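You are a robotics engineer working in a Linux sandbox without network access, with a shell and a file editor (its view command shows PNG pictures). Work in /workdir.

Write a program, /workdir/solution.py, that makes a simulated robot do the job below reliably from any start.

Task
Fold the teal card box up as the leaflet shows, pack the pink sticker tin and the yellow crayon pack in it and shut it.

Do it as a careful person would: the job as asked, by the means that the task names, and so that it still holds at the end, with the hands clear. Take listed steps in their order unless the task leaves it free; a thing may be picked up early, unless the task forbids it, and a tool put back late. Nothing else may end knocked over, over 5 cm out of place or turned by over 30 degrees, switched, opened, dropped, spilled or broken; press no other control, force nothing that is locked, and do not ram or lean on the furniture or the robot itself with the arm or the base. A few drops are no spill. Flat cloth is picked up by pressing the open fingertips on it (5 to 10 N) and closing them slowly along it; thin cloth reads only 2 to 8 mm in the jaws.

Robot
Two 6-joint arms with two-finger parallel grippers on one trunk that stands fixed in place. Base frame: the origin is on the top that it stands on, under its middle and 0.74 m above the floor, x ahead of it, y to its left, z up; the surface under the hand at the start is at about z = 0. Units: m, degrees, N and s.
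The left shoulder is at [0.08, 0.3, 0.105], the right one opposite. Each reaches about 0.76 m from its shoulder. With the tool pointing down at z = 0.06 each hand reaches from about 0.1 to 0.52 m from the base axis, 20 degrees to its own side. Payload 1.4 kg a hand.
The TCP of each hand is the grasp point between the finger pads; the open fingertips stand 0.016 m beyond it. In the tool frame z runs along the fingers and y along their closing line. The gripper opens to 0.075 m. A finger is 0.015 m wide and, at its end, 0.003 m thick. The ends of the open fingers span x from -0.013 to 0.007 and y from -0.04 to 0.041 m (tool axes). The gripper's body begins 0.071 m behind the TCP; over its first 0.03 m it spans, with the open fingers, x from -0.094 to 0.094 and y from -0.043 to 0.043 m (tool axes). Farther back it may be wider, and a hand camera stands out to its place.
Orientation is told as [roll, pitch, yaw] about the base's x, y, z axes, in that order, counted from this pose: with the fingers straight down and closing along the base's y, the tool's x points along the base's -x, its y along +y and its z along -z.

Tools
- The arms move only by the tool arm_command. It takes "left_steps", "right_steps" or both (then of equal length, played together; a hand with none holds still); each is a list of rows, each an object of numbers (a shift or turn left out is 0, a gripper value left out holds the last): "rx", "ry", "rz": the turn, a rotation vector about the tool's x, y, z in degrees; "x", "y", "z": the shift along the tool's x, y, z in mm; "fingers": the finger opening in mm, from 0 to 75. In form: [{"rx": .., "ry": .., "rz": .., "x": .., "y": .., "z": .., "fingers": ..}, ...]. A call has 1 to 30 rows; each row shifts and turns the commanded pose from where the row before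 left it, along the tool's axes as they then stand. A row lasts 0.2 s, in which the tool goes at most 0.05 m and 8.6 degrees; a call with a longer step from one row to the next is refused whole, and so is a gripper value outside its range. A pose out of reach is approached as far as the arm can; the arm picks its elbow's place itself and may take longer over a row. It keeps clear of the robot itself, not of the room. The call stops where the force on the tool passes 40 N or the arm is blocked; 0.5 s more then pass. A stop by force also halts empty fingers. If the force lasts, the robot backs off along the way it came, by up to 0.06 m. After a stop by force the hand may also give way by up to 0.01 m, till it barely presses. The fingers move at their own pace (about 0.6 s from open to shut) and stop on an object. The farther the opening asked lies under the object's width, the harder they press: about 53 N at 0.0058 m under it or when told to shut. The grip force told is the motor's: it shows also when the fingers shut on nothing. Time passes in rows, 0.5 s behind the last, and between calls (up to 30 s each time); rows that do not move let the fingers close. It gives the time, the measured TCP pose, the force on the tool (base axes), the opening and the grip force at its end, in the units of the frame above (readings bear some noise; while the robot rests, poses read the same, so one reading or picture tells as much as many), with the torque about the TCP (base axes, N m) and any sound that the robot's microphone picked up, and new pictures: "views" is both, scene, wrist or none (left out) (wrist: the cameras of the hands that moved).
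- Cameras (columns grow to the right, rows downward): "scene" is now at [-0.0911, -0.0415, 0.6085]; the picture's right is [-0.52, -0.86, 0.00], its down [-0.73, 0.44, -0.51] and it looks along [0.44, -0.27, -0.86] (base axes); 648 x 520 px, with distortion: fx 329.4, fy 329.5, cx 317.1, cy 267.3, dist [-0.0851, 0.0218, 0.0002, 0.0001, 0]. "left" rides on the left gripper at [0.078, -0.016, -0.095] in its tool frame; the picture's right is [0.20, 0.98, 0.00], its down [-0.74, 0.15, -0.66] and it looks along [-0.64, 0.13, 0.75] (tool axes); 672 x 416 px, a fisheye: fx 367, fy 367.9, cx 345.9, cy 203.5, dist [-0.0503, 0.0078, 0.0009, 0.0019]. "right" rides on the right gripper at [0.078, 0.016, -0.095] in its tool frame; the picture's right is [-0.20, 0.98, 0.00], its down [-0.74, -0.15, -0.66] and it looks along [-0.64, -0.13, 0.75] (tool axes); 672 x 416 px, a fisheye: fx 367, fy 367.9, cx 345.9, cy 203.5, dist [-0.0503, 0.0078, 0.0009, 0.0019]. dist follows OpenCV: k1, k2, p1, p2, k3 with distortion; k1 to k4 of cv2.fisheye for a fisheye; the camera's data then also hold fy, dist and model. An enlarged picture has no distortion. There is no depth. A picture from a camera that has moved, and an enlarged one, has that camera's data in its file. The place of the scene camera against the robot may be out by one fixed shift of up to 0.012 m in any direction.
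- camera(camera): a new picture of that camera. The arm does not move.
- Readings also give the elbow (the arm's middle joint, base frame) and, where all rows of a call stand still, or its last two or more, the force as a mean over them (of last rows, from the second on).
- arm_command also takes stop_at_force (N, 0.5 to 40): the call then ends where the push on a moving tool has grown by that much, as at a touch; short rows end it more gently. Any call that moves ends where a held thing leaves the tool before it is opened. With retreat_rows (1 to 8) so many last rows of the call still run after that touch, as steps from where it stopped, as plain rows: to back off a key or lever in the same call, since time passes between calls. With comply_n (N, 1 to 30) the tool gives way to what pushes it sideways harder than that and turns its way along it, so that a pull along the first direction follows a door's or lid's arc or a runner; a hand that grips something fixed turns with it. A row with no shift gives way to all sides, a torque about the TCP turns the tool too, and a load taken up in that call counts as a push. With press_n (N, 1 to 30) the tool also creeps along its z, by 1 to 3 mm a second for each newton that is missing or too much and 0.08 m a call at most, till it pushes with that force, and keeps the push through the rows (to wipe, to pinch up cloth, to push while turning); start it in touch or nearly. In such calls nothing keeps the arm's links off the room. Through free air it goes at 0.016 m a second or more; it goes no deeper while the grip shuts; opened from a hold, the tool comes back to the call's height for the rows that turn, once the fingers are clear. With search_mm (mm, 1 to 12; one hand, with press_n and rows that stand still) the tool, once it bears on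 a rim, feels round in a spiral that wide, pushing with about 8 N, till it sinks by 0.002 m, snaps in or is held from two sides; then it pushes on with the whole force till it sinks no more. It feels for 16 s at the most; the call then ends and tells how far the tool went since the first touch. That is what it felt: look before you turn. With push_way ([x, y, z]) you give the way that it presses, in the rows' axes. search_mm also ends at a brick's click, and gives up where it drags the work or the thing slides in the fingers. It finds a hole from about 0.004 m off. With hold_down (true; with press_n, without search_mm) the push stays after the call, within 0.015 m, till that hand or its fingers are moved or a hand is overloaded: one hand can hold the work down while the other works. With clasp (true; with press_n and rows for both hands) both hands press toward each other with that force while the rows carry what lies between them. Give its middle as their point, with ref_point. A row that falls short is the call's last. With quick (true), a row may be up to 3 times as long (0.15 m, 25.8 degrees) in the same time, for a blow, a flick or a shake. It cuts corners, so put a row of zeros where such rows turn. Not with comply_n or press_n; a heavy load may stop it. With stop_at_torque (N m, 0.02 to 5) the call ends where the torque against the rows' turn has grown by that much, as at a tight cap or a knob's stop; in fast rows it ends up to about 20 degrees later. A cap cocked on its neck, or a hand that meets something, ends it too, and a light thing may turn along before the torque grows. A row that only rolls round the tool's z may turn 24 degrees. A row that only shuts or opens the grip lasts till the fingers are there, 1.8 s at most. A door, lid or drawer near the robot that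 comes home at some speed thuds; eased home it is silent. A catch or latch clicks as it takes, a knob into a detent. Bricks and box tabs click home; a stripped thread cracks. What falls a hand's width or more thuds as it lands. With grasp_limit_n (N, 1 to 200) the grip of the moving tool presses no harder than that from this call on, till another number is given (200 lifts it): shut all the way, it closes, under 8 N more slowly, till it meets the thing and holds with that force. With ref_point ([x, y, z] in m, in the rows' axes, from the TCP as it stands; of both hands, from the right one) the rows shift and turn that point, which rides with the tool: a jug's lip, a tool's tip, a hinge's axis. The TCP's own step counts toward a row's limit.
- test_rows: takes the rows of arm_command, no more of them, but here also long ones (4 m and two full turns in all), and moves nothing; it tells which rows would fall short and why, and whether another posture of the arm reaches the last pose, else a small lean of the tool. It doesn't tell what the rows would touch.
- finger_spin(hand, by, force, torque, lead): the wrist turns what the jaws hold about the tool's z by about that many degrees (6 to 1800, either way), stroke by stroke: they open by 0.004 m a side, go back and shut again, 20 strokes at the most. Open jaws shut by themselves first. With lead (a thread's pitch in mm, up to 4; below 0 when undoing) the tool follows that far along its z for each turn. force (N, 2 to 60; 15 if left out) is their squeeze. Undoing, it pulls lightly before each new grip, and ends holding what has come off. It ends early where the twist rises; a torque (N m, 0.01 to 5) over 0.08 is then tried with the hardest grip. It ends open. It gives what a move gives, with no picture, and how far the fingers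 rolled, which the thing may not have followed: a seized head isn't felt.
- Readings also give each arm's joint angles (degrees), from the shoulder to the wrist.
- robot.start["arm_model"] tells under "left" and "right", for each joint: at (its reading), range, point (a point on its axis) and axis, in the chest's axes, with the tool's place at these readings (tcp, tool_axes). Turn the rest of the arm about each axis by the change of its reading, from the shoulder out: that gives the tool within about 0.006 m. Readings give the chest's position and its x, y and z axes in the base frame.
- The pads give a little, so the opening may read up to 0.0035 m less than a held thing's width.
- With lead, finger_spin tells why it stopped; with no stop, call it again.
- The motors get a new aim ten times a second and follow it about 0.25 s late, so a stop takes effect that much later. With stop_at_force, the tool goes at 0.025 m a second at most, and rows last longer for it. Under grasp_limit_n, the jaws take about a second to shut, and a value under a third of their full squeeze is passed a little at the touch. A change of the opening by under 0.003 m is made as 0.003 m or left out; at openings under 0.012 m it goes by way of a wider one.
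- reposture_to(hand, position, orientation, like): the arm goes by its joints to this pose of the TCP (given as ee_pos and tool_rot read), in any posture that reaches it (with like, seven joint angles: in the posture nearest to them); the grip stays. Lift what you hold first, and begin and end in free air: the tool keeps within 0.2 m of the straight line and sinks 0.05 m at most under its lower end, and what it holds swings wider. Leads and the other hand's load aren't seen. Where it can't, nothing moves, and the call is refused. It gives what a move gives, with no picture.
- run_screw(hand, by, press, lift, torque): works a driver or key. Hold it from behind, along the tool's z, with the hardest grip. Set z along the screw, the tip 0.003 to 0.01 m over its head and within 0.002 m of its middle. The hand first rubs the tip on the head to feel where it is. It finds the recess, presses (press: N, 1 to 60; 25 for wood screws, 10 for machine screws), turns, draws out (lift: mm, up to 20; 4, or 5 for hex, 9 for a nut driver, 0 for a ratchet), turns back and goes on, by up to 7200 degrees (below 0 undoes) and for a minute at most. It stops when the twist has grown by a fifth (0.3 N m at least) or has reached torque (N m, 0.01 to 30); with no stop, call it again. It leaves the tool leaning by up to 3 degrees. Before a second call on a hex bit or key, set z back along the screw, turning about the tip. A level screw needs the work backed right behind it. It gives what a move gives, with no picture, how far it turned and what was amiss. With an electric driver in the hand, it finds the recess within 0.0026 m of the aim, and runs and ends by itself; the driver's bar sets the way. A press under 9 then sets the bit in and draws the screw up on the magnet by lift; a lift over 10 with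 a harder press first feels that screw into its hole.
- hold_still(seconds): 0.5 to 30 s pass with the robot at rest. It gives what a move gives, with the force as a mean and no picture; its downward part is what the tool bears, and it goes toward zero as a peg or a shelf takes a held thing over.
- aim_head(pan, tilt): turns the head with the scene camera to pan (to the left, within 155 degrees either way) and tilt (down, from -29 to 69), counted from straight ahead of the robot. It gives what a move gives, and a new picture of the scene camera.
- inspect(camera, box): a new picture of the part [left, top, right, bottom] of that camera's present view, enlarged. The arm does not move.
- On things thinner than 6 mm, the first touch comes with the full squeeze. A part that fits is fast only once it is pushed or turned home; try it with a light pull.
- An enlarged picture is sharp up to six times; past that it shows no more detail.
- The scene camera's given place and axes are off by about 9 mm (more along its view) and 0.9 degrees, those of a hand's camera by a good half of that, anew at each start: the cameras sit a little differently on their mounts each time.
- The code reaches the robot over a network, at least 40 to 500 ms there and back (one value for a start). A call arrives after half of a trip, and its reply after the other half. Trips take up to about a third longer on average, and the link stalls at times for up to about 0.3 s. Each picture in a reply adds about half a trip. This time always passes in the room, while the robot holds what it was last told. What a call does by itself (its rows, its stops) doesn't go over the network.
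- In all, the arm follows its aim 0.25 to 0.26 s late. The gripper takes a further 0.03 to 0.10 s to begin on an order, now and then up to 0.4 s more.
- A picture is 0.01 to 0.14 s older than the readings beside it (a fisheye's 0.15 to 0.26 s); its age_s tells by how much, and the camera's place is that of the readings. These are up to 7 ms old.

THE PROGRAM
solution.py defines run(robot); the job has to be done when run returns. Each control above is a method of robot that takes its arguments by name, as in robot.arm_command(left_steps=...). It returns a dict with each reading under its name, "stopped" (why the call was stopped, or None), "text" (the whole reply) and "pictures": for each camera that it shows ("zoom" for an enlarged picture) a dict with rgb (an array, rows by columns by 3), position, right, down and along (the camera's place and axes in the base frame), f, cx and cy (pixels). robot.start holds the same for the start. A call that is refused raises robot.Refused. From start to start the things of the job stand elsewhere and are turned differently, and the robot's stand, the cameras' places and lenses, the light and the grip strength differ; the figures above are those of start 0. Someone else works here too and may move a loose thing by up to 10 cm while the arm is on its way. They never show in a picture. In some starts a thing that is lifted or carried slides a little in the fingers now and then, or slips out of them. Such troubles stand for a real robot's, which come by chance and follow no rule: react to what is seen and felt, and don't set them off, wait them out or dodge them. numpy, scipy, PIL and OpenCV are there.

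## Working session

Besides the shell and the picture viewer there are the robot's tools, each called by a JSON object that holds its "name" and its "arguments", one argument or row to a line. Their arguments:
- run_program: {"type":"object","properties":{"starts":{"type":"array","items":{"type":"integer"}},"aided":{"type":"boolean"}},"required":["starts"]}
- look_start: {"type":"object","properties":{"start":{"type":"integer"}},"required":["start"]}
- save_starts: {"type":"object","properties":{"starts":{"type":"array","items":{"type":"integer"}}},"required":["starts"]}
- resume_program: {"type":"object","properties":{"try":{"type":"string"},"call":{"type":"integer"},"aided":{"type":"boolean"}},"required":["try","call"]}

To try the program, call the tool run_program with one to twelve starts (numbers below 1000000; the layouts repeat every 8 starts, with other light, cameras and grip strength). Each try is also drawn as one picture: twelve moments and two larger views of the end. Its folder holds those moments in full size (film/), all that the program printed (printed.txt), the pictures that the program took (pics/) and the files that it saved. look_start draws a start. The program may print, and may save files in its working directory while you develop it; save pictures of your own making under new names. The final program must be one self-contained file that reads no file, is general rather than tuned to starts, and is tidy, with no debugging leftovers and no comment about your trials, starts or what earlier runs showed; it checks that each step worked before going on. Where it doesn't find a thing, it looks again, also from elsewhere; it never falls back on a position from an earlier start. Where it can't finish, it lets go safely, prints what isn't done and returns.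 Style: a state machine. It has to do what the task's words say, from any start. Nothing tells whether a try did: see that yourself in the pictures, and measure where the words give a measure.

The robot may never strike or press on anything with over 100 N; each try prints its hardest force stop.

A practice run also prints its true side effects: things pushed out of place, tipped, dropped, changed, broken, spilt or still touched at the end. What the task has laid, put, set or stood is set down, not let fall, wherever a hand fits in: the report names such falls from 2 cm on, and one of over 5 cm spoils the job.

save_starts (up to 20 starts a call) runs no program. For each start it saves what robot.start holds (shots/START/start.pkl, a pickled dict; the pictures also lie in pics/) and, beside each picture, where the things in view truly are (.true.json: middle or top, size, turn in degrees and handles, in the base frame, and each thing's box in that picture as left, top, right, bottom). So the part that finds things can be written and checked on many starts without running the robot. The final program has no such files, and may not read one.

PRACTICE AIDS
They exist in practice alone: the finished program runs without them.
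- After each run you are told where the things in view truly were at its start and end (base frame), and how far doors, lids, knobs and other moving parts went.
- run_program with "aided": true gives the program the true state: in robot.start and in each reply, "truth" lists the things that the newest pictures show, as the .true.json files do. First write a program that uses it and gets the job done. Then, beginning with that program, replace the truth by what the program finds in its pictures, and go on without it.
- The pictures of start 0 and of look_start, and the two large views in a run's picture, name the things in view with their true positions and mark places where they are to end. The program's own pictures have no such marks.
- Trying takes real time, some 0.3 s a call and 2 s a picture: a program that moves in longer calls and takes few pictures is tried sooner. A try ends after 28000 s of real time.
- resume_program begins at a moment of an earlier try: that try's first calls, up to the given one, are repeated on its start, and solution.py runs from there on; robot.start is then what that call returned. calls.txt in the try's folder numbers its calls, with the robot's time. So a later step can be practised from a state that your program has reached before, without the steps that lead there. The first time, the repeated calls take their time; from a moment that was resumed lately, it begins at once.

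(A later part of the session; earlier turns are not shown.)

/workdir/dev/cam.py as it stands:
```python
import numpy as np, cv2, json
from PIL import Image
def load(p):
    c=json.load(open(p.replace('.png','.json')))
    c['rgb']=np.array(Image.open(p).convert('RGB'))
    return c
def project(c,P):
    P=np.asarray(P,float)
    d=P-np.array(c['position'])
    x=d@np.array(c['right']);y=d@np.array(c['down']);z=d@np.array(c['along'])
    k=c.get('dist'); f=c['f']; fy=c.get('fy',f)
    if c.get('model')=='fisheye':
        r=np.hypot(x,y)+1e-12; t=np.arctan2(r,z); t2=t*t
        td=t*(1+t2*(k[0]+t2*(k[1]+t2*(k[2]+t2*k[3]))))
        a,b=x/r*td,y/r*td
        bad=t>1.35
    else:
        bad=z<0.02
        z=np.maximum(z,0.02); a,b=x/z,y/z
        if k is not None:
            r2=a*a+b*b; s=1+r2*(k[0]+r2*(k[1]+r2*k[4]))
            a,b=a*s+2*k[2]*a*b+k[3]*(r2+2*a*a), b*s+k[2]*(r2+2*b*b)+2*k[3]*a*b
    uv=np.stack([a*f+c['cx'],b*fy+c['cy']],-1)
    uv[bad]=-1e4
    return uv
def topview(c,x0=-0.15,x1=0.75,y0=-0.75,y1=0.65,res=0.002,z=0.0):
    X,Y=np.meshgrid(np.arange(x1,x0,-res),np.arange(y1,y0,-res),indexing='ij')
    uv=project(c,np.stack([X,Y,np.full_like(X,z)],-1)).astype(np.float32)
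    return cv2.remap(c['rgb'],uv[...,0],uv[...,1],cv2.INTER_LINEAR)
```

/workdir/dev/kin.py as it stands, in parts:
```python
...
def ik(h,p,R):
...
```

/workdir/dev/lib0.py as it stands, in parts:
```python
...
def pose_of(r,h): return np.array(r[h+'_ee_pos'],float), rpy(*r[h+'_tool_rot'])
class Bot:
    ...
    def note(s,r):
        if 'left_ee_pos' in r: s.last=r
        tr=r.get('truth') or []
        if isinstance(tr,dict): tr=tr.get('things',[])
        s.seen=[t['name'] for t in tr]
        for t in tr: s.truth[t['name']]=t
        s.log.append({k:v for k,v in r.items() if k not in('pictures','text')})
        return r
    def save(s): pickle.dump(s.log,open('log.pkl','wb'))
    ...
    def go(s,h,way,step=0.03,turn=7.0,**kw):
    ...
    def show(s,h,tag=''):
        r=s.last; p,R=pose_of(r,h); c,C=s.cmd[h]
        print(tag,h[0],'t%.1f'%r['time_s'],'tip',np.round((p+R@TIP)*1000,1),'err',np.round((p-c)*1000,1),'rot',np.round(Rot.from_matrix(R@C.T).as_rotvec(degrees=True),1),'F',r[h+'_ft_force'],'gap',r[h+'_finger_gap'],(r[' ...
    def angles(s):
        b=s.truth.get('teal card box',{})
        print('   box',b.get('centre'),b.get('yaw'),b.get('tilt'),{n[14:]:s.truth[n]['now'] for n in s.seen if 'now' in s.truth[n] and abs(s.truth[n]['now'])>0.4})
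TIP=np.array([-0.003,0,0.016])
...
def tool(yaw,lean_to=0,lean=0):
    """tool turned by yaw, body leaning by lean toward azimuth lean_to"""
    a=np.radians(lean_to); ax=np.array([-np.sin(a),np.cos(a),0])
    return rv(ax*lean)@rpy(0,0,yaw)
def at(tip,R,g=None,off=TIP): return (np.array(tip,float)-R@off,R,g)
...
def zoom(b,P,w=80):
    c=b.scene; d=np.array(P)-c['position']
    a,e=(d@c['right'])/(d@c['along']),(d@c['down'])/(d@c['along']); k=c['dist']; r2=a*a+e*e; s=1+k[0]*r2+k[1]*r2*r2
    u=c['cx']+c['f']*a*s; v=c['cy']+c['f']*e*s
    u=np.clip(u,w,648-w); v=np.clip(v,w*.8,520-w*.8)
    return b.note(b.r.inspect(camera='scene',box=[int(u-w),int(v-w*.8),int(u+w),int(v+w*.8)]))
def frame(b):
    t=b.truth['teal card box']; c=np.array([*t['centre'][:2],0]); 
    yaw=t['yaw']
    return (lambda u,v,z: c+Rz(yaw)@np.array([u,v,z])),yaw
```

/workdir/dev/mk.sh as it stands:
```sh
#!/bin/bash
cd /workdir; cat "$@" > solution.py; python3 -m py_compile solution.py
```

```bash
cd /workdir; cat > dev/e3.py <<'E'
def run(robot):
    b=Bot(robot); 
    b.scene=b.note(robot.camera(camera='scene'))['pictures']['scene']
    h='right'
    ang=lambda: b.truth['teal card box right side']['now']
    g=30; off=TIP+[0,-g/2000,0]
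    b.go(h,[(b.cmd[h][0]+[0,0,0.02],None)])
    for lean in (5,15):
        B,yaw=frame(b)
        RR=tool(90+yaw,yaw,lean); dn=list(map(float,RR.T@[0,0,-1]))
        tip=lambda: b.cmd[h][0]+RR@off
        sh=lambda t: print(t,np.round((pose_of(b.last,h)[0]+pose_of(b.last,h)[1]@off)*1000,1),np.round(tip()*1000,1),b.last['right_ft_force'],ang(),b.truth['teal card box']['centre'])
        b.go(h,[at(B(0.153,-0.04,0.02),RR,g,off),at(B(0.153,-0.04,0.008),RR,g,off)],step=0.01); sh('over')
        b.go(h,[(None,None)]*10,press_n=2,push_way=dn); sh('down')
        b.cmd[h]=pose_of(b.last,h); b.cmd[h]=(b.cmd[h][0],RR)
        b.go(h,[at(tip()+[-0.022,0,0],RR,None,off)],step=0.001,press_n=1,push_way=dn,views='wrist'); sh('slide')
        for k in range(6):
            b.go(h,[at(tip()+[-0.0003*k,0,0.003],RR,None,off)],step=0.001); sh('up')
        if ang()>5: break
    b.angles(); robot.camera(camera='right')
    b.save()
E
dev/mk.sh dev/lib0.py dev/kin.py dev/e3.py
```

```text
(no output)
```

{"name": "resume_program", "arguments": {
  "try": "005_start6",
  "call": 7,
  "aided": true
}}

```text
start 6: the program ran to its end; ended at 55 s after 21 calls; force stops 0; side effects: mail box is still touched; picture: runs/008_start6/film.png
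truly, at the start (base frame, m): teal card box middle [0.214, -0.122, 0.002], turned 1.0 degrees; pink sticker tin middle [0.169, -0.439, 0.009], turned 30.0 degrees; teal card box inside top [0.214, -0.12, 0.003], turned 1.0 degrees; yellow crayon pack middle [0.328, -0.404, 0.008], turned 32.0 degrees; teal card box right lid wing middle [0.321, 0.099, 0.002], turned to 0.0 degrees (shut 90.0, open 0.0); teal card box lid flap middle [0.211, 0.196, 0.002], turned to 0.0 degrees (shut 90.0, open 0.0); teal card box lid middle [0.212, 0.095, 0.002], turned to 0.0 degrees (shut 90.0, open 0.0); teal card box right back ear middle [0.334, -0.013, 0.002], turned to 0.0 degrees (shut 90.0, open 0.0); card box leaflet middle [0.515, -0.027, 0.133], turned -98.0 degrees; teal card box left lid wing middle [0.102, 0.097, 0.002], turned to 0.0 degrees (shut 90.0, open 0.0); teal card box back wall middle [0.213, -0.011, 0.002], turned to -0.0 degrees (shut 90.0, open 0.0); teal card box inner wall middle [0.216, -0.297, 0.002], turned to -0.0 degrees (shut 90.0, open 0.0); teal card box wall top middle [0.216, -0.265, 0.002], turned to -0.0 degrees (shut 90.0, open 0.0); teal card box left front ear middle [0.095, -0.231, 0.002], turned to -0.0 degrees (shut 90.0, open 0.0); teal card box right side middle [0.335, -0.12, 0.002], turned to -0.0 degrees (shut 90.0, open 0.0); teal card box front wall middle [0.215, -0.232, 0.002], turned to -0.0 degrees (shut 90.0, open 0.0)
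truly, at the end (base frame, m): teal card box middle [0.184, -0.131, 0.002], turned -1.0 degrees; pink sticker tin middle [0.169, -0.439, 0.009], turned 30.0 degrees; teal card box inside top [0.184, -0.129, 0.003], turned -1.0 degrees; yellow crayon pack middle [0.328, -0.404, 0.008], turned 32.0 degrees; teal card box back wall middle [0.185, -0.02, 0.002], turned to 0.1 degrees (shut 90.0, open 0.0); teal card box right side middle [0.305, -0.132, 0.002], turned to 0.9 degrees (shut 90.0, open 0.0); teal card box right front ear middle [0.304, -0.24, 0.002], turned to -0.0 degrees (shut 90.0, open 0.0); teal card box right back ear middle [0.306, -0.025, 0.002], turned to 0.1 degrees (shut 90.0, open 0.0); teal card box lid middle [0.186, 0.085, 0.002], turned to -0.0 degrees (shut 90.0, open 0.0); teal card box left back ear middle [0.065, -0.022, 0.002], turned to 0.1 degrees (shut 90.0, open 0.0); teal card box front wall middle [0.183, -0.242, 0.002], turned to -0.0 degrees (shut 90.0, open 0.0); teal card box left side middle [0.064, -0.13, 0.002], turned to 0.0 degrees (shut 90.0, open 0.0); teal card box wall top middle [0.183, -0.274, 0.002], turned to -0.0 degrees (shut 90.0, open 0.0); teal card box right lid wing middle [0.296, 0.088, 0.002], turned to 0.0 degrees (shut 90.0, open 0.0); teal card box inner wall middle [0.183, -0.306, 0.002], turned to -0.0 degrees (shut 90.0, open 0.0); teal card box left lid wing middle [0.077, 0.09, 0.002], turned to -0.0 degrees (shut 90.0, open 0.0)
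truly, parts that move: teal card box right lid wing turns from 90 (shut) to 0 (open) degrees: 0 at the start, 0 to 0 on the way, 0 at the end; teal card box lid flap turns from 90 (shut) to 0 (open) degrees: 0 at the start, 0 to 0 on the way, 0 at the end; teal card box lid turns from 90 (shut) to 0 (open) degrees: 0 at the start, 0 to 0 on the way, -0 at the end; teal card box right back ear turns from 90 (shut) to 0 (open) degrees: 0 at the start, 0 to 0.1 on the way, 0.1 at the end; teal card box left lid wing turns from 90 (shut) to 0 (open) degrees: 0 at the start, 0 to 0 on the way, -0 at the end; teal card box back wall turns from 90 (shut) to 0 (open) degrees: -0 at the start, -0 to 0.1 on the way, 0.1 at the end; teal card box inner wall turns from 90 (shut) to 0 (open) degrees: -0 at the start, -0 to -0 on the way, -0 at the end; teal card box wall top turns from 90 (shut) to 0 (open) degrees: -0 at the start, -0 to -0 on the way, -0 at the end
over [ 344.3 -167.     8.1] [ 345.7 -167.3    8. ] [1.0, 0.3, 1.2] 0.1 [0.192, -0.13, 0.002]
down [ 344.4 -167.2    0. ] [ 345.7 -167.3    8. ] [1.1, -0.3, 0.9] 0.1 [0.192, -0.13, 0.002]
slide [ 334.5 -167.2    0.6] [ 322.6 -167.4    0.2] [4.1, 1.4, 2.9] 0.0 [0.19, -0.13, 0.002]
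up [ 331.4 -166.5    2.3] [ 322.6 -167.4    3.2] [0.5, -0.4, -0.8] 0.0 [0.188, -0.131, 0.002]
up [ 323.1 -168.7    4.9] [ 322.3 -167.4    6.2] [0.1, 0.0, -0.6] 0.0 [0.188, -0.131, 0.002]
up [ 322.6 -168.7    7.2] [ 321.7 -167.4    9.2] [1.3, 0.7, 1.0] 0.0 [0.187, -0.131, 0.002]
up [ 321.8 -168.    10.2] [ 320.8 -167.4   12.2] [0.3, -0.9, -0.5] 0.0 [0.187, -0.131, 0.002]
up [ 320.5 -168.8   13.7] [ 319.6 -167.4   15.2] [-0.5, -1.1, -1.3] 0.0 [0.187, -0.131, 0.002]
up [ 319.6 -168.7   16.2] [ 318.1 -167.4   18.2] [-0.2, -0.5, -3.8] 0.0 [0.187, -0.131, 0.002]
over [ 341.1 -171.7    6.8] [ 340. -171.    8.] [0.8, 0.5, -0.1] 0.0 [0.187, -0.131, 0.002]
down [ 340.6 -171.7    0.3] [ 340. -171.    8.] [-1.2, 0.4, 1.3] 0.0 [0.187, -0.131, 0.002]
slide [ 330.  -170.     0.1] [ 318.7 -171.8    0.4] [4.3, 0.5, 3.3] 0.0 [0.187, -0.131, 0.002]
up [ 328.9 -170.6    1.9] [ 318.7 -171.8    3.4] [3.1, -0.4, -1.4] 1.2 [0.186, -0.131, 0.002]
up [ 319.  -172.1    6.4] [ 318.4 -171.8    6.4] [-0.1, -1.2, -0.9] 0.9 [0.184, -0.131, 0.002]
up [ 317.6 -172.7    9.3] [ 317.8 -171.8    9.4] [0.8, 0.1, -1.2] 0.9 [0.184, -0.131, 0.002]
up [ 317.5 -172.2   12.2] [ 316.9 -171.8   12.4] [-0.1, -1.0, -1.3] 0.9 [0.184, -0.131, 0.002]
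up [ 316.4 -172.1   15.4] [ 315.7 -171.8   15.4] [0.2, -0.3, -0.1] 0.9 [0.184, -0.131, 0.002]
up [ 313.8 -171.7   17.8] [ 314.2 -171.8   18.4] [0.0, -0.6, -1.3] 0.9 [0.184, -0.131, 0.002]
   box [0.184, -0.131, 0.002] -1.0 0 {'right side': 0.9}
```

```bash
cd /workdir; cat > dev/e3.py <<'E'
def run(robot):
    b=Bot(robot); 
    b.scene=b.note(robot.camera(camera='scene'))['pictures']['scene']
    RL=b.cmd['left'][1]
    b.go('left',[(None,None)]*5,press_n=22,hold_down=True,push_way=list(map(float,RL.T@[0,0,-1]))); b.show('left')
    h='right'
    ang=lambda: b.truth['teal card box right side']['now']
    g=30; off=TIP+[0,-g/2000,0]
    b.go(h,[(b.cmd[h][0]+[0,0,0.02],None)])
    for lean,push in ((15,0.028),(22,0.028),(28,0.028),(22,0.034)):
        B,yaw=frame(b)
        RR=tool(90+yaw,yaw,lean); dn=list(map(float,RR.T@[0,0,-1]))
        tip=lambda: b.cmd[h][0]+RR@off
        sh=lambda t: print(t,np.round((pose_of(b.last,h)[0]+pose_of(b.last,h)[1]@off)*1000,1),np.round(tip()*1000,1),b.last['right_ft_force'],ang(),b.truth['teal card box']['centre'])
        b.go(h,[at(B(0.153,-0.04,0.015),RR,g,off),at(B(0.153,-0.04,0.005),RR,g,off)],step=0.01)
        b.go(h,[(None,None)]*10,press_n=2,push_way=dn); sh('down %d'%lean)
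        b.cmd[h]=pose_of(b.last,h); b.cmd[h]=(b.cmd[h][0],RR)
        b.go(h,[at(tip()+[-push,0,0],RR,None,off)],step=0.001,press_n=1,push_way=dn); sh('slide')
        b.go(h,[at(tip()+[-0.002,0,0.010],RR,None,off)],step=0.004); sh('up')
        b.go(h,[at(tip()+[-0.002,0,0.010],RR,None,off)],step=0.004); sh('up')
        if ang()>5: break
    b.angles(); robot.camera(camera='right')
    b.save()
E
dev/mk.sh dev/lib0.py dev/kin.py dev/e3.py
```

```text
(no output)
```

{"name": "resume_program", "arguments": {
  "try": "005_start6",
  "call": 7,
  "aided": true
}}

```text
start 6: the program ran to its end; ended at 74 s after 25 calls; force stops 0; side effects: mail box is still touched; picture: runs/009_start6/film.png
truly, at the start (base frame, m): teal card box middle [0.214, -0.122, 0.002], turned 1.0 degrees; pink sticker tin middle [0.169, -0.439, 0.009], turned 30.0 degrees; teal card box inside top [0.214, -0.12, 0.003], turned 1.0 degrees; yellow crayon pack middle [0.328, -0.404, 0.008], turned 32.0 degrees; teal card box right lid wing middle [0.321, 0.099, 0.002], turned to 0.0 degrees (shut 90.0, open 0.0); teal card box lid flap middle [0.211, 0.196, 0.002], turned to 0.0 degrees (shut 90.0, open 0.0); teal card box lid middle [0.212, 0.095, 0.002], turned to 0.0 degrees (shut 90.0, open 0.0); teal card box right back ear middle [0.334, -0.013, 0.002], turned to 0.0 degrees (shut 90.0, open 0.0); card box leaflet middle [0.515, -0.027, 0.133], turned -98.0 degrees; teal card box left lid wing middle [0.102, 0.097, 0.002], turned to 0.0 degrees (shut 90.0, open 0.0); teal card box back wall middle [0.213, -0.011, 0.002], turned to -0.0 degrees (shut 90.0, open 0.0); teal card box inner wall middle [0.216, -0.297, 0.002], turned to -0.0 degrees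 (shut 90.0, open 0.0); teal card box wall top middle [0.216, -0.265, 0.002], turned to -0.0 degrees (shut 90.0, open 0.0); teal card box left front ear middle [0.095, -0.231, 0.002], turned to -0.0 degrees (shut 90.0, open 0.0); teal card box right side middle [0.335, -0.12, 0.002], turned to -0.0 degrees (shut 90.0, open 0.0); teal card box front wall middle [0.215, -0.232, 0.002], turned to -0.0 degrees (shut 90.0, open 0.0)
truly, at the end (base frame, m): teal card box middle [0.187, -0.132, 0.005], turned 0.0 degrees; pink sticker tin middle [0.169, -0.439, 0.009], turned 30.0 degrees; teal card box inside top [0.188, -0.13, 0.007], turned 0.0 degrees; yellow crayon pack middle [0.328, -0.404, 0.008], turned 32.0 degrees; teal card box back wall middle [0.188, -0.021, 0.001], turned to 2.9 degrees (shut 90.0, open 0.0); teal card box right side middle [0.308, -0.132, 0.011], turned to 10.3 degrees (shut 90.0, open 0.0); teal card box right front ear middle [0.307, -0.24, 0.016], turned to -0.0 degrees (shut 90.0, open 0.0); teal card box right back ear middle [0.308, -0.025, 0.006], turned to 2.1 degrees (shut 90.0, open 0.0); teal card box lid middle [0.189, 0.084, 0.002], turned to -0.1 degrees (shut 90.0, open 0.0); teal card box left back ear middle [0.068, -0.024, 0.002], turned to 2.7 degrees (shut 90.0, open 0.0); teal card box front wall middle [0.187, -0.243, 0.011], turned to 0.1 degrees (shut 90.0, open 0.0); teal card box left side middle [0.067, -0.131, 0.005], turned to 0.0 degrees (shut 90.0, open 0.0); teal card box right lid wing middle [0.298, 0.087, 0.002], turned to 0.0 degrees (shut 90.0, open 0.0); teal card box wall top middle [0.187, -0.275, 0.012], turned to -0.1 degrees (shut 90.0, open 0.0); teal card box inner wall middle [0.186, -0.307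, 0.014], turned to -0.1 degrees (shut 90.0, open 0.0); teal card box left lid wing middle [0.079, 0.088, 0.002], turned to -0.0 degrees (shut 90.0, open 0.0)
truly, parts that move: teal card box right lid wing turns from 90 (shut) to 0 (open) degrees: 0 at the start, 0 to 0 on the way, 0 at the end; teal card box lid flap turns from 90 (shut) to 0 (open) degrees: 0 at the start, 0 to 0 on the way, 0 at the end; teal card box lid turns from 90 (shut) to 0 (open) degrees: 0 at the start, -0.3 to 0 on the way, -0.1 at the end; teal card box right back ear turns from 90 (shut) to 0 (open) degrees: 0 at the start, 0 to 2.1 on the way, 2.1 at the end; teal card box left lid wing turns from 90 (shut) to 0 (open) degrees: 0 at the start, 0 to 0 on the way, -0 at the end; teal card box back wall turns from 90 (shut) to 0 (open) degrees: -0 at the start, -0 to 2.9 on the way, 2.9 at the end; teal card box inner wall turns from 90 (shut) to 0 (open) degrees: -0 at the start, -0.1 to -0 on the way, -0.1 at the end; teal card box wall top turns from 90 (shut) to 0 (open) degrees: -0 at the start, -0.1 to -0 on the way, -0.1 at the end
 l t21.5 tip [198.8 -78.   16.8] err [-0.2  0.5 -1.3] rot [-0.3 -0.1  0. ] F [1.8, 3.8, 22.6] gap 0.0 
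down 15 [ 344.3 -167.3    0.2] [ 345.7 -167.3    5. ] [2.0, 1.5, 3.1] 0.1 [0.192, -0.13, 0.002]
slide [ 335.1 -166.7   -0.1] [ 316.5 -167.4    0.3] [5.5, -0.3, 3.2] 0.0 [0.192, -0.13, 0.002]
up [ 320.2 -167.7    9.9] [ 314.5 -167.4   10.3] [0.9, 0.2, 0.4] 0.8 [0.191, -0.13, 0.002]
up [ 312.7 -169.6   20.5] [ 312.5 -167.4   20.3] [0.5, -0.4, -1.4] 0.8 [0.191, -0.13, 0.002]
down 22 [ 343.1 -168.9    0.7] [ 344.7 -167.3    5. ] [1.9, 0.6, 2.9] 0.8 [0.191, -0.13, 0.002]
slide [ 334.1 -168.3    0.5] [ 315.2 -169.1    0.7] [5.6, 0.6, 3.4] 0.6 [0.191, -0.13, 0.002]
up [ 333.4 -168.1    7.8] [ 313.2 -169.1   10.7] [4.9, -1.1, -1.6] 6.2 [0.191, -0.131, 0.002]
up [ 314.2 -169.    21.9] [ 311.2 -169.1   20.7] [0.0, 1.0, -0.7] 0.2 [0.19, -0.131, 0.002]
down 28 [ 343.2 -170.1    1.2] [ 343. -171.    5.] [-0.6, 0.5, 3.8] 0.2 [0.19, -0.131, 0.002]
slide [ 331.8 -169.8    1.6] [ 315.3 -170.2    1.2] [6.3, 0.0, 1.3] 0.2 [0.189, -0.131, 0.002]
up [ 315.  -171.5   14.9] [ 313.3 -170.2   11.2] [2.1, 0.2, -0.6] 1.2 [0.189, -0.131, 0.002]
up [ 311.  -171.2   25.1] [ 311.3 -170.2   21.2] [0.2, 0.6, -1.6] 1.2 [0.189, -0.132, 0.002]
down 22 [ 339.9 -172.5    0.4] [ 342. -172.    5.] [0.5, 1.6, 4.3] 1.2 [0.189, -0.132, 0.002]
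slide [ 330.8 -172.3    0.7] [ 306.  -172.7    0.4] [6.9, -1.2, 2.7] 0.8 [0.188, -0.132, 0.002]
up [ 330.  -172.6    7.9] [ 304.  -172.7   10.4] [6.0, -2.6, -1.3] 6.6 [0.188, -0.132, 0.002]
up [ 329.1 -172.3   16.4] [ 302.  -172.7   20.4] [6.1, -2.2, -1.7] 10.3 [0.188, -0.132, 0.005]
   box [0.188, -0.132, 0.005] 0.0 3 {'back wall': 2.9, 'right side': 10.3, 'right back ear': 2.1, 'left back ear': 2.7}
```

```bash
cd /workdir; cat > dev/e4.py <<'E'
def run(robot):
    b=Bot(robot); B,yaw=frame(b)
    b.scene=b.note(robot.aim_head(pan=-12,tilt=62))['pictures']['scene']
    for u in (-0.085,0.085):
        for v in (-0.13,0.0,0.13,0.27): zoom(b,B(u,v,0),62)
    rng=np.random.default_rng(1)
    for h,sg in (('right',-1),('left',1)):
        home=at([0.28,sg*0.33,0.13],tool(0,90*-sg,-15))
        b.go(h,[home])
        n=0
        while n<14:
            tip=[rng.uniform(0.16,0.3),rng.uniform(-0.2,0.05) if sg<0 else rng.uniform(-0.12,0.15),rng.uniform(0.04,0.1)]
            w=at(tip,tool(-sg*rng.uniform(-20,110),rng.uniform(0,360),rng.uniform(0,35)),(0,75,30)[n%3])
            rows=b.rows(h,[w])
            if min(ik(h,x[1],x[2])[1] for x in rows)<4: continue
            W=ik(h,w[0],w[1])[2][3]
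            if W[0]>0.37 or np.hypot(W[0],W[1])<0.15: continue
            b.go(h,[w]); b.note(robot.camera(camera=h)); n+=1
        b.go(h,[at([0.25,sg*0.2,0.12],tool(0)),home])
    b.save()
E
dev/mk.sh dev/lib0.py dev/kin.py dev/e4.py
```

```text
(no output)
```

{"name": "run_program", "arguments": {
  "starts": [6],
  "aided": true
}}

```text
start 6: the program ran to its end; ended at 74 s after 69 calls; force stops 0; side effects: none; picture: runs/010_start6/film.png
truly, at the start (base frame, m): teal card box middle [0.214, -0.122, 0.002], turned 1.0 degrees; pink sticker tin middle [0.169, -0.439, 0.009], turned 30.0 degrees; teal card box inside top [0.214, -0.12, 0.003], turned 1.0 degrees; yellow crayon pack middle [0.328, -0.404, 0.008], turned 32.0 degrees; teal card box right lid wing middle [0.321, 0.099, 0.002], turned to 0.0 degrees (shut 90.0, open 0.0); teal card box lid flap middle [0.211, 0.196, 0.002], turned to 0.0 degrees (shut 90.0, open 0.0); teal card box lid middle [0.212, 0.095, 0.002], turned to 0.0 degrees (shut 90.0, open 0.0); teal card box right back ear middle [0.334, -0.013, 0.002], turned to 0.0 degrees (shut 90.0, open 0.0); card box leaflet middle [0.515, -0.027, 0.133], turned -98.0 degrees; teal card box left lid wing middle [0.102, 0.097, 0.002], turned to 0.0 degrees (shut 90.0, open 0.0); teal card box back wall middle [0.213, -0.011, 0.002], turned to -0.0 degrees (shut 90.0, open 0.0); teal card box inner wall middle [0.216, -0.297, 0.002], turned to -0.0 degrees (shut 90.0, open 0.0); teal card box wall top middle [0.216, -0.265, 0.002], turned to -0.0 degrees (shut 90.0, open 0.0); teal card box left front ear middle [0.095, -0.231, 0.002], turned to -0.0 degrees (shut 90.0, open 0.0); teal card box right side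 middle [0.335, -0.12, 0.002], turned to -0.0 degrees (shut 90.0, open 0.0); teal card box front wall middle [0.215, -0.232, 0.002], turned to -0.0 degrees (shut 90.0, open 0.0)
truly, at the end (base frame, m): teal card box middle [0.214, -0.122, 0.002], turned 1.0 degrees; pink sticker tin middle [0.169, -0.439, 0.009], turned 30.0 degrees; teal card box inside top [0.214, -0.12, 0.003], turned 1.0 degrees; yellow crayon pack middle [0.328, -0.404, 0.008], turned 32.0 degrees; teal card box inner wall middle [0.216, -0.297, 0.002], turned to -0.0 degrees (shut 90.0, open 0.0); teal card box wall top middle [0.216, -0.265, 0.002], turned to -0.0 degrees (shut 90.0, open 0.0); teal card box front wall middle [0.215, -0.232, 0.002], turned to -0.0 degrees (shut 90.0, open 0.0); teal card box right front ear middle [0.336, -0.228, 0.002], turned to -0.0 degrees (shut 90.0, open 0.0); teal card box lid flap middle [0.211, 0.196, 0.002], turned to 0.0 degrees (shut 90.0, open 0.0); teal card box left front ear middle [0.095, -0.231, 0.002], turned to -0.0 degrees (shut 90.0, open 0.0); teal card box right side middle [0.335, -0.12, 0.002], turned to -0.0 degrees (shut 90.0, open 0.0); teal card box right lid wing middle [0.321, 0.099, 0.002], turned to 0.0 degrees (shut 90.0, open 0.0); teal card box lid middle [0.212, 0.095, 0.002], turned to 0.0 degrees (shut 90.0, open 0.0); teal card box left side middle [0.094, -0.123, 0.002], turned to 0.0 degrees (shut 90.0, open 0.0); teal card box left lid wing middle [0.102, 0.097, 0.002], turned to 0.0 degrees (shut 90.0, open 0.0); teal card box right back ear middle [0.334, -0.013, 0.002], turned to 0.0 degrees (shut 90.0, open 0.0)
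truly, parts that move: teal card box right lid wing turns from 90 (shut) to 0 (open) degrees: 0 at the start, 0 to 0 on the way, 0 at the end; teal card box lid flap turns from 90 (shut) to 0 (open) degrees: 0 at the start, 0 to 0 on the way, 0 at the end; teal card box lid turns from 90 (shut) to 0 (open) degrees: 0 at the start, 0 to 0 on the way, 0 at the end; teal card box right back ear turns from 90 (shut) to 0 (open) degrees: 0 at the start, 0 to 0 on the way, 0 at the end; teal card box left lid wing turns from 90 (shut) to 0 (open) degrees: 0 at the start, 0 to 0 on the way, 0 at the end; teal card box back wall turns from 90 (shut) to 0 (open) degrees: -0 at the start, -0 to -0 on the way, -0 at the end; teal card box inner wall turns from 90 (shut) to 0 (open) degrees: -0 at the start, -0 to -0 on the way, -0 at the end; teal card box wall top turns from 90 (shut) to 0 (open) degrees: -0 at the start, -0 to -0 on the way, -0 at the end
SHORT ["row 6 (row 6: the arm would meet the robot's body; short by 0.008 m and 7.0 degrees)"]
```

```bash
cd /workdir; python3 -c "
import sys,glob; sys.path.insert(0,'dev')
from cam import *
res=0.0004
V,U=np.meshgrid(np.arange(-0.23,0.37,res),np.arange(0.175,-0.175,-res))
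a=np.radians(1.0)
P=np.stack([0.214+U*np.cos(a)-V*np.sin(a),-0.122+U*np.sin(a)+V*np.cos(a),0*U+0.003],-1)
acc=np.zeros(U.shape+(3,));w=np.zeros(U.shape)
for f in sorted(glob.glob('runs/010_start6/pics/*zoom.png')):
    c=load(f); uv=project(c,P).astype(np.float32)
    im=cv2.remap(c['rgb'],uv[...,0],uv[...,1],cv2.INTER_LINEAR)
    k=np.clip(np.minimum(np.minimum(uv[...,0],646-uv[...,0]),np.minimum(uv[...,1],518-uv[...,1])),0,None)**2
    acc+=im*k[...,None]; w+=k
im=(acc/np.maximum(w,1e-6)[...,None]).astype(np.uint8)
Image.fromarray(im).save('/tmp/blank.png')
for v in np.arange(-0.2,0.36,0.05):
    x=int(round((v+0.23)/res)); cv2.line(im,(x,0),(x,12),(255,0,0)); cv2.putText(im,'%d'%round(v*1000),(x-10,25),0,0.4,(255,0,0))
Image.fromarray(im).save('/tmp/m0.png')
"
```

```text
(no output)
```

View /tmp/m0.png

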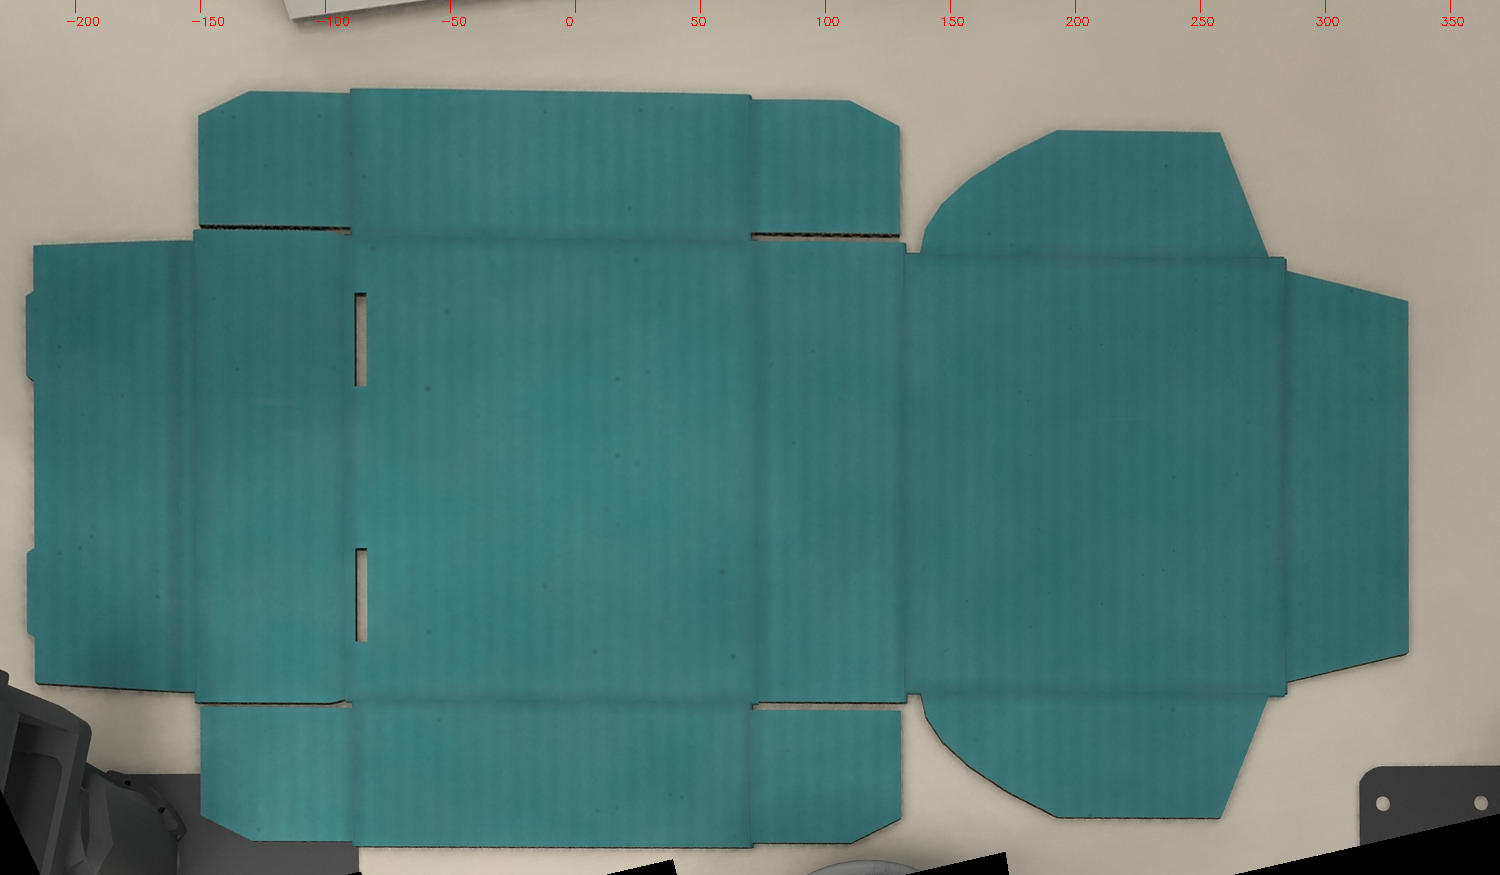

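```bash
cd /workdir; python3 - <<'E'
import json,glob,numpy as np,collections
from scipy.optimize import least_squares
np.set_printoptions(precision=1,suppress=True,linewidth=160)
acc=collections.defaultdict(list)
for i in range(8):
    T={}
    for s in (i,i+8):
      for f in glob.glob(f'shots/{s}/pics/*.true.json'):
        for t in json.load(open(f))['things']: T[t['name']]=t
    b=T['teal card box']; c=np.array(b['centre'][:2])
    d=np.array(T['teal card box lid']['centre'][:2])-np.array(T['teal card box inner wall']['centre'][:2]); a=np.arctan2(d[1],d[0])-np.pi/2
    R=np.array([[np.cos(a),np.sin(a)],[-np.sin(a),np.cos(a)]])
    print(i,np.degrees(a).round(2),end='; ')
    for n,t in T.items():
        if 'pivot' in t: acc[n].append([*(R@(np.array(t['pivot'][:2])-c)),*(R@(np.array(t['centre'][:2])-c))])
print()
for n,v in sorted(acc.items()): print(n[14:],len(v),np.mean(v,0)*1000)
top=[(33.5,245.5),(33.5,291),(26,295),(26,376),(33.5,381),(193.5,240.5),(193.5,230),(199,225),(198.5,115),(250,91),(350,93.5),(350.5,88.5),(751,95.5),(752,99),(850,100.5),(899.5,127),(899.5,233),(905,243),(906,253),(920,253),(925,229),(942,204),(970,179),(1009,154),(1057,130),(1220,133),(1268,257),(1286,258),(1287,271),(1408,301),(355,293),(367,386)]
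bot=[(35.5,683),(35,637),(27,633),(27,552),(35,547),(195,691),(195,702),(200.5,706),(201,815),(252,840),(352,841),(353,846),(753,848),(753,843),(850,843),(901,818),(901,710),(906,702),(907,693),(920,694),(926,717),(943,743),(971,767),(1010,792),(1058,817),(1220,818),(1268,696),(1287,695),(1288,681),(1408,653),(356,641),(368,548)]
top=np.array(top);bot=np.array(bot)
def H(p,q):
    x=(q[:,0]-550)*0.4;y=(468-q[:,1])*0.4
    w=1+p[6]*x*1e-4+p[7]*y*1e-4
    return np.stack([(p[0]*y+p[1]*x+p[2])/w,(p[3]*y+p[4]*x+p[5])/w],1)
def res(p):
    a,b=H(p,top),H(p,bot)
    an=H(p,np.array([[550,237],[550,701],[346,468],[756,468],[905,468],[1283,468],[200,468],[1100,256],[1100,692]],float))
    return np.r_[a[:,0]+b[:,0],a[:,1]-b[:,1],an[0,0]-91.5,an[1,0]+91.5,an[2,1]+81.5,an[3,1]-82.2,an[4,1]-139.8,an[5,1]-293,an[6,1]+139.7,an[7,0]-85.5,an[8,0]+85.5,3*(a[11,0]-a[12,0]),3*(a[24,0]-a[25,0])]
s=least_squares(res,[1,0,0,0,1,0,0,0]); print(s.x,res(s.x)[-11:],np.abs(res(s.x)).max())
a,b=H(s.x,top),H(s.x,bot); print(np.round(np.stack([(a[:,0]-b[:,0])/2,(a[:,1]+b[:,1])/2],1),1).tolist())
E
```

```text
0 5.27; 1 38.25; 2 12.08; 3 -8.23; 4 17.83; 5 -8.38; 6 0.58; Traceback (most recent call last):
  File "<stdin>", line 11, in <module>
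KeyError: 'teal card box lid'
```

```bash
cd /workdir; cat > /tmp/a.py <<'E'
import json,glob,numpy as np,collections
from scipy.optimize import least_squares
np.set_printoptions(precision=1,suppress=True,linewidth=160)
acc=collections.defaultdict(list)
for i in range(7):
    T={}
    for s in (i,i+8):
      for f in glob.glob(f'shots/{s}/pics/*.true.json'):
        for t in json.load(open(f))['things']: T[t['name']]=t
    b=T['teal card box']; c=np.array(b['centre'][:2])
    d=np.array(T['teal card box lid']['centre'][:2])-np.array(T['teal card box inner wall']['centre'][:2]); a=np.arctan2(d[1],d[0])-np.pi/2
    R=np.array([[np.cos(a),np.sin(a)],[-np.sin(a),np.cos(a)]])
    for n,t in T.items():
        if 'pivot' in t: acc[n].append([*(R@(np.array(t['pivot'][:2])-c)),*(R@(np.array(t['centre'][:2])-c))])
for n,v in sorted(acc.items()): print(n[14:],len(v),np.mean(v,0)*1000)
top=[(33.5,245.5),(33.5,291),(26,295),(26,376),(33.5,381),(193.5,240.5),(193.5,230),(199,225),(198.5,115),(250,91),(350,93.5),(350.5,88.5),(751,95.5),(752,99),(850,100.5),(899.5,127),(899.5,233),(905,243),(906,253),(920,253),(925,229),(942,204),(970,179),(1009,154),(1057,130),(1220,133),(1268,257),(1286,258),(1287,271),(1408,301),(355,293),(367,386)]
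bot=[(35.5,683),(35,637),(27,633),(27,552),(35,547),(195,691),(195,702),(200.5,706),(201,815),(252,840),(352,841),(353,846),(753,848),(753,843),(850,843),(901,818),(901,710),(906,702),(907,693),(920,694),(926,717),(943,743),(971,767),(1010,792),(1058,817),(1220,818),(1268,696),(1287,695),(1288,681),(1408,653),(356,641),(368,548)]
top=np.array(top);bot=np.array(bot)
def H(p,q):
    x=(q[:,0]-550)*0.4;y=(468-q[:,1])*0.4
    w=1+p[6]*x*1e-4+p[7]*y*1e-4
    return np.stack([(p[0]*y+p[1]*x+p[2])/w,(p[3]*y+p[4]*x+p[5])/w],1)
def res(p):
    a,b=H(p,top),H(p,bot)
    an=H(p,np.array([[550,237],[550,701],[346,468],[756,468],[905,468],[1283,468],[200,468],[1100,256],[1100,692]],float))
    return np.r_[a[:,0]+b[:,0],a[:,1]-b[:,1],an[0,0]-91.5,an[1,0]+91.5,an[2,1]+81.5,an[3,1]-82.2,an[4,1]-139.8,an[5,1]-293,an[6,1]+139.7,an[7,0]-85.5,an[8,0]+85.5,3*(a[11,0]-a[12,0]),3*(a[24,0]-a[25,0])]
s=least_squares(res,[1,0,0,0,1,0,0,0]); print(s.x,res(s.x)[-11:],np.abs(res(s.x)).max())
a,b=H(s.x,top),H(s.x,bot); print(np.round(np.stack([(a[:,0]-b[:,0])/2,(a[:,1]+b[:,1])/2],1),1).tolist())
E
python3 /tmp/a.py
```

```text
back wall 7 [ -0.1  81.7  -0.1 111.1]
front wall 6 [  -0.   -81.4   -0.1 -110.5]
inner wall 7 [   0.2 -146.2    0.2 -174.9]
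left back ear 3 [-121.2   78.4 -120.2  107.7]
left front ear 4 [-121.2  -77.8 -120.4 -107.4]
left lid wing 5 [ -86.8  216.7 -109.2  219.9]
left side 2 [ -91.3    0.5 -120.5    0.4]
lid 7 [  0.3 139.8   0.2 216.6]
lid flap 6 [  0.  292.9   0.2 317.5]
right back ear 7 [121.6  78.4 120.6 107.8]
right front ear 6 [ 121.5  -78.1  120.5 -107.5]
right lid wing 7 [ 87.3 216.6 109.5 219.9]
right side 6 [ 91.6   0.1 120.7   0.3]
wall top 5 [   0.2 -139.3    0.1 -142.6]
[ 1.   0.   0.5  0.   1.  -1.1 -0.4  0.1] [-0.6  0.7 -0.2 -1.3  0.7  0.2  0.6  0.9 -0.5  0.6  0.5] 1.3033090269198766
[[84.9, -203.8], [67.2, -203.9], [65.6, -206.9], [34.2, -206.9], [32.2, -203.9], [87.7, -141.4], [91.9, -141.4], [93.6, -139.2], [136.3, -139.2], [145.9, -119.1], [145.9, -79.8], [147.8, -79.5], [147.8, 79.3], [146.2, 79.5], [146.1, 118.5], [136.1, 138.6], [93.9, 138.6], [90.4, 140.7], [86.7, 141.1], [86.9, 146.6], [96.2, 148.8], [106.2, 155.6], [115.9, 166.9], [125.9, 182.6], [135.7, 201.9], [135.6, 267.6], [87.0, 287.1], [86.6, 294.6], [81.3, 295.0], [69.9, 344.1], [67.9, -78.0], [31.6, -73.3]]
```

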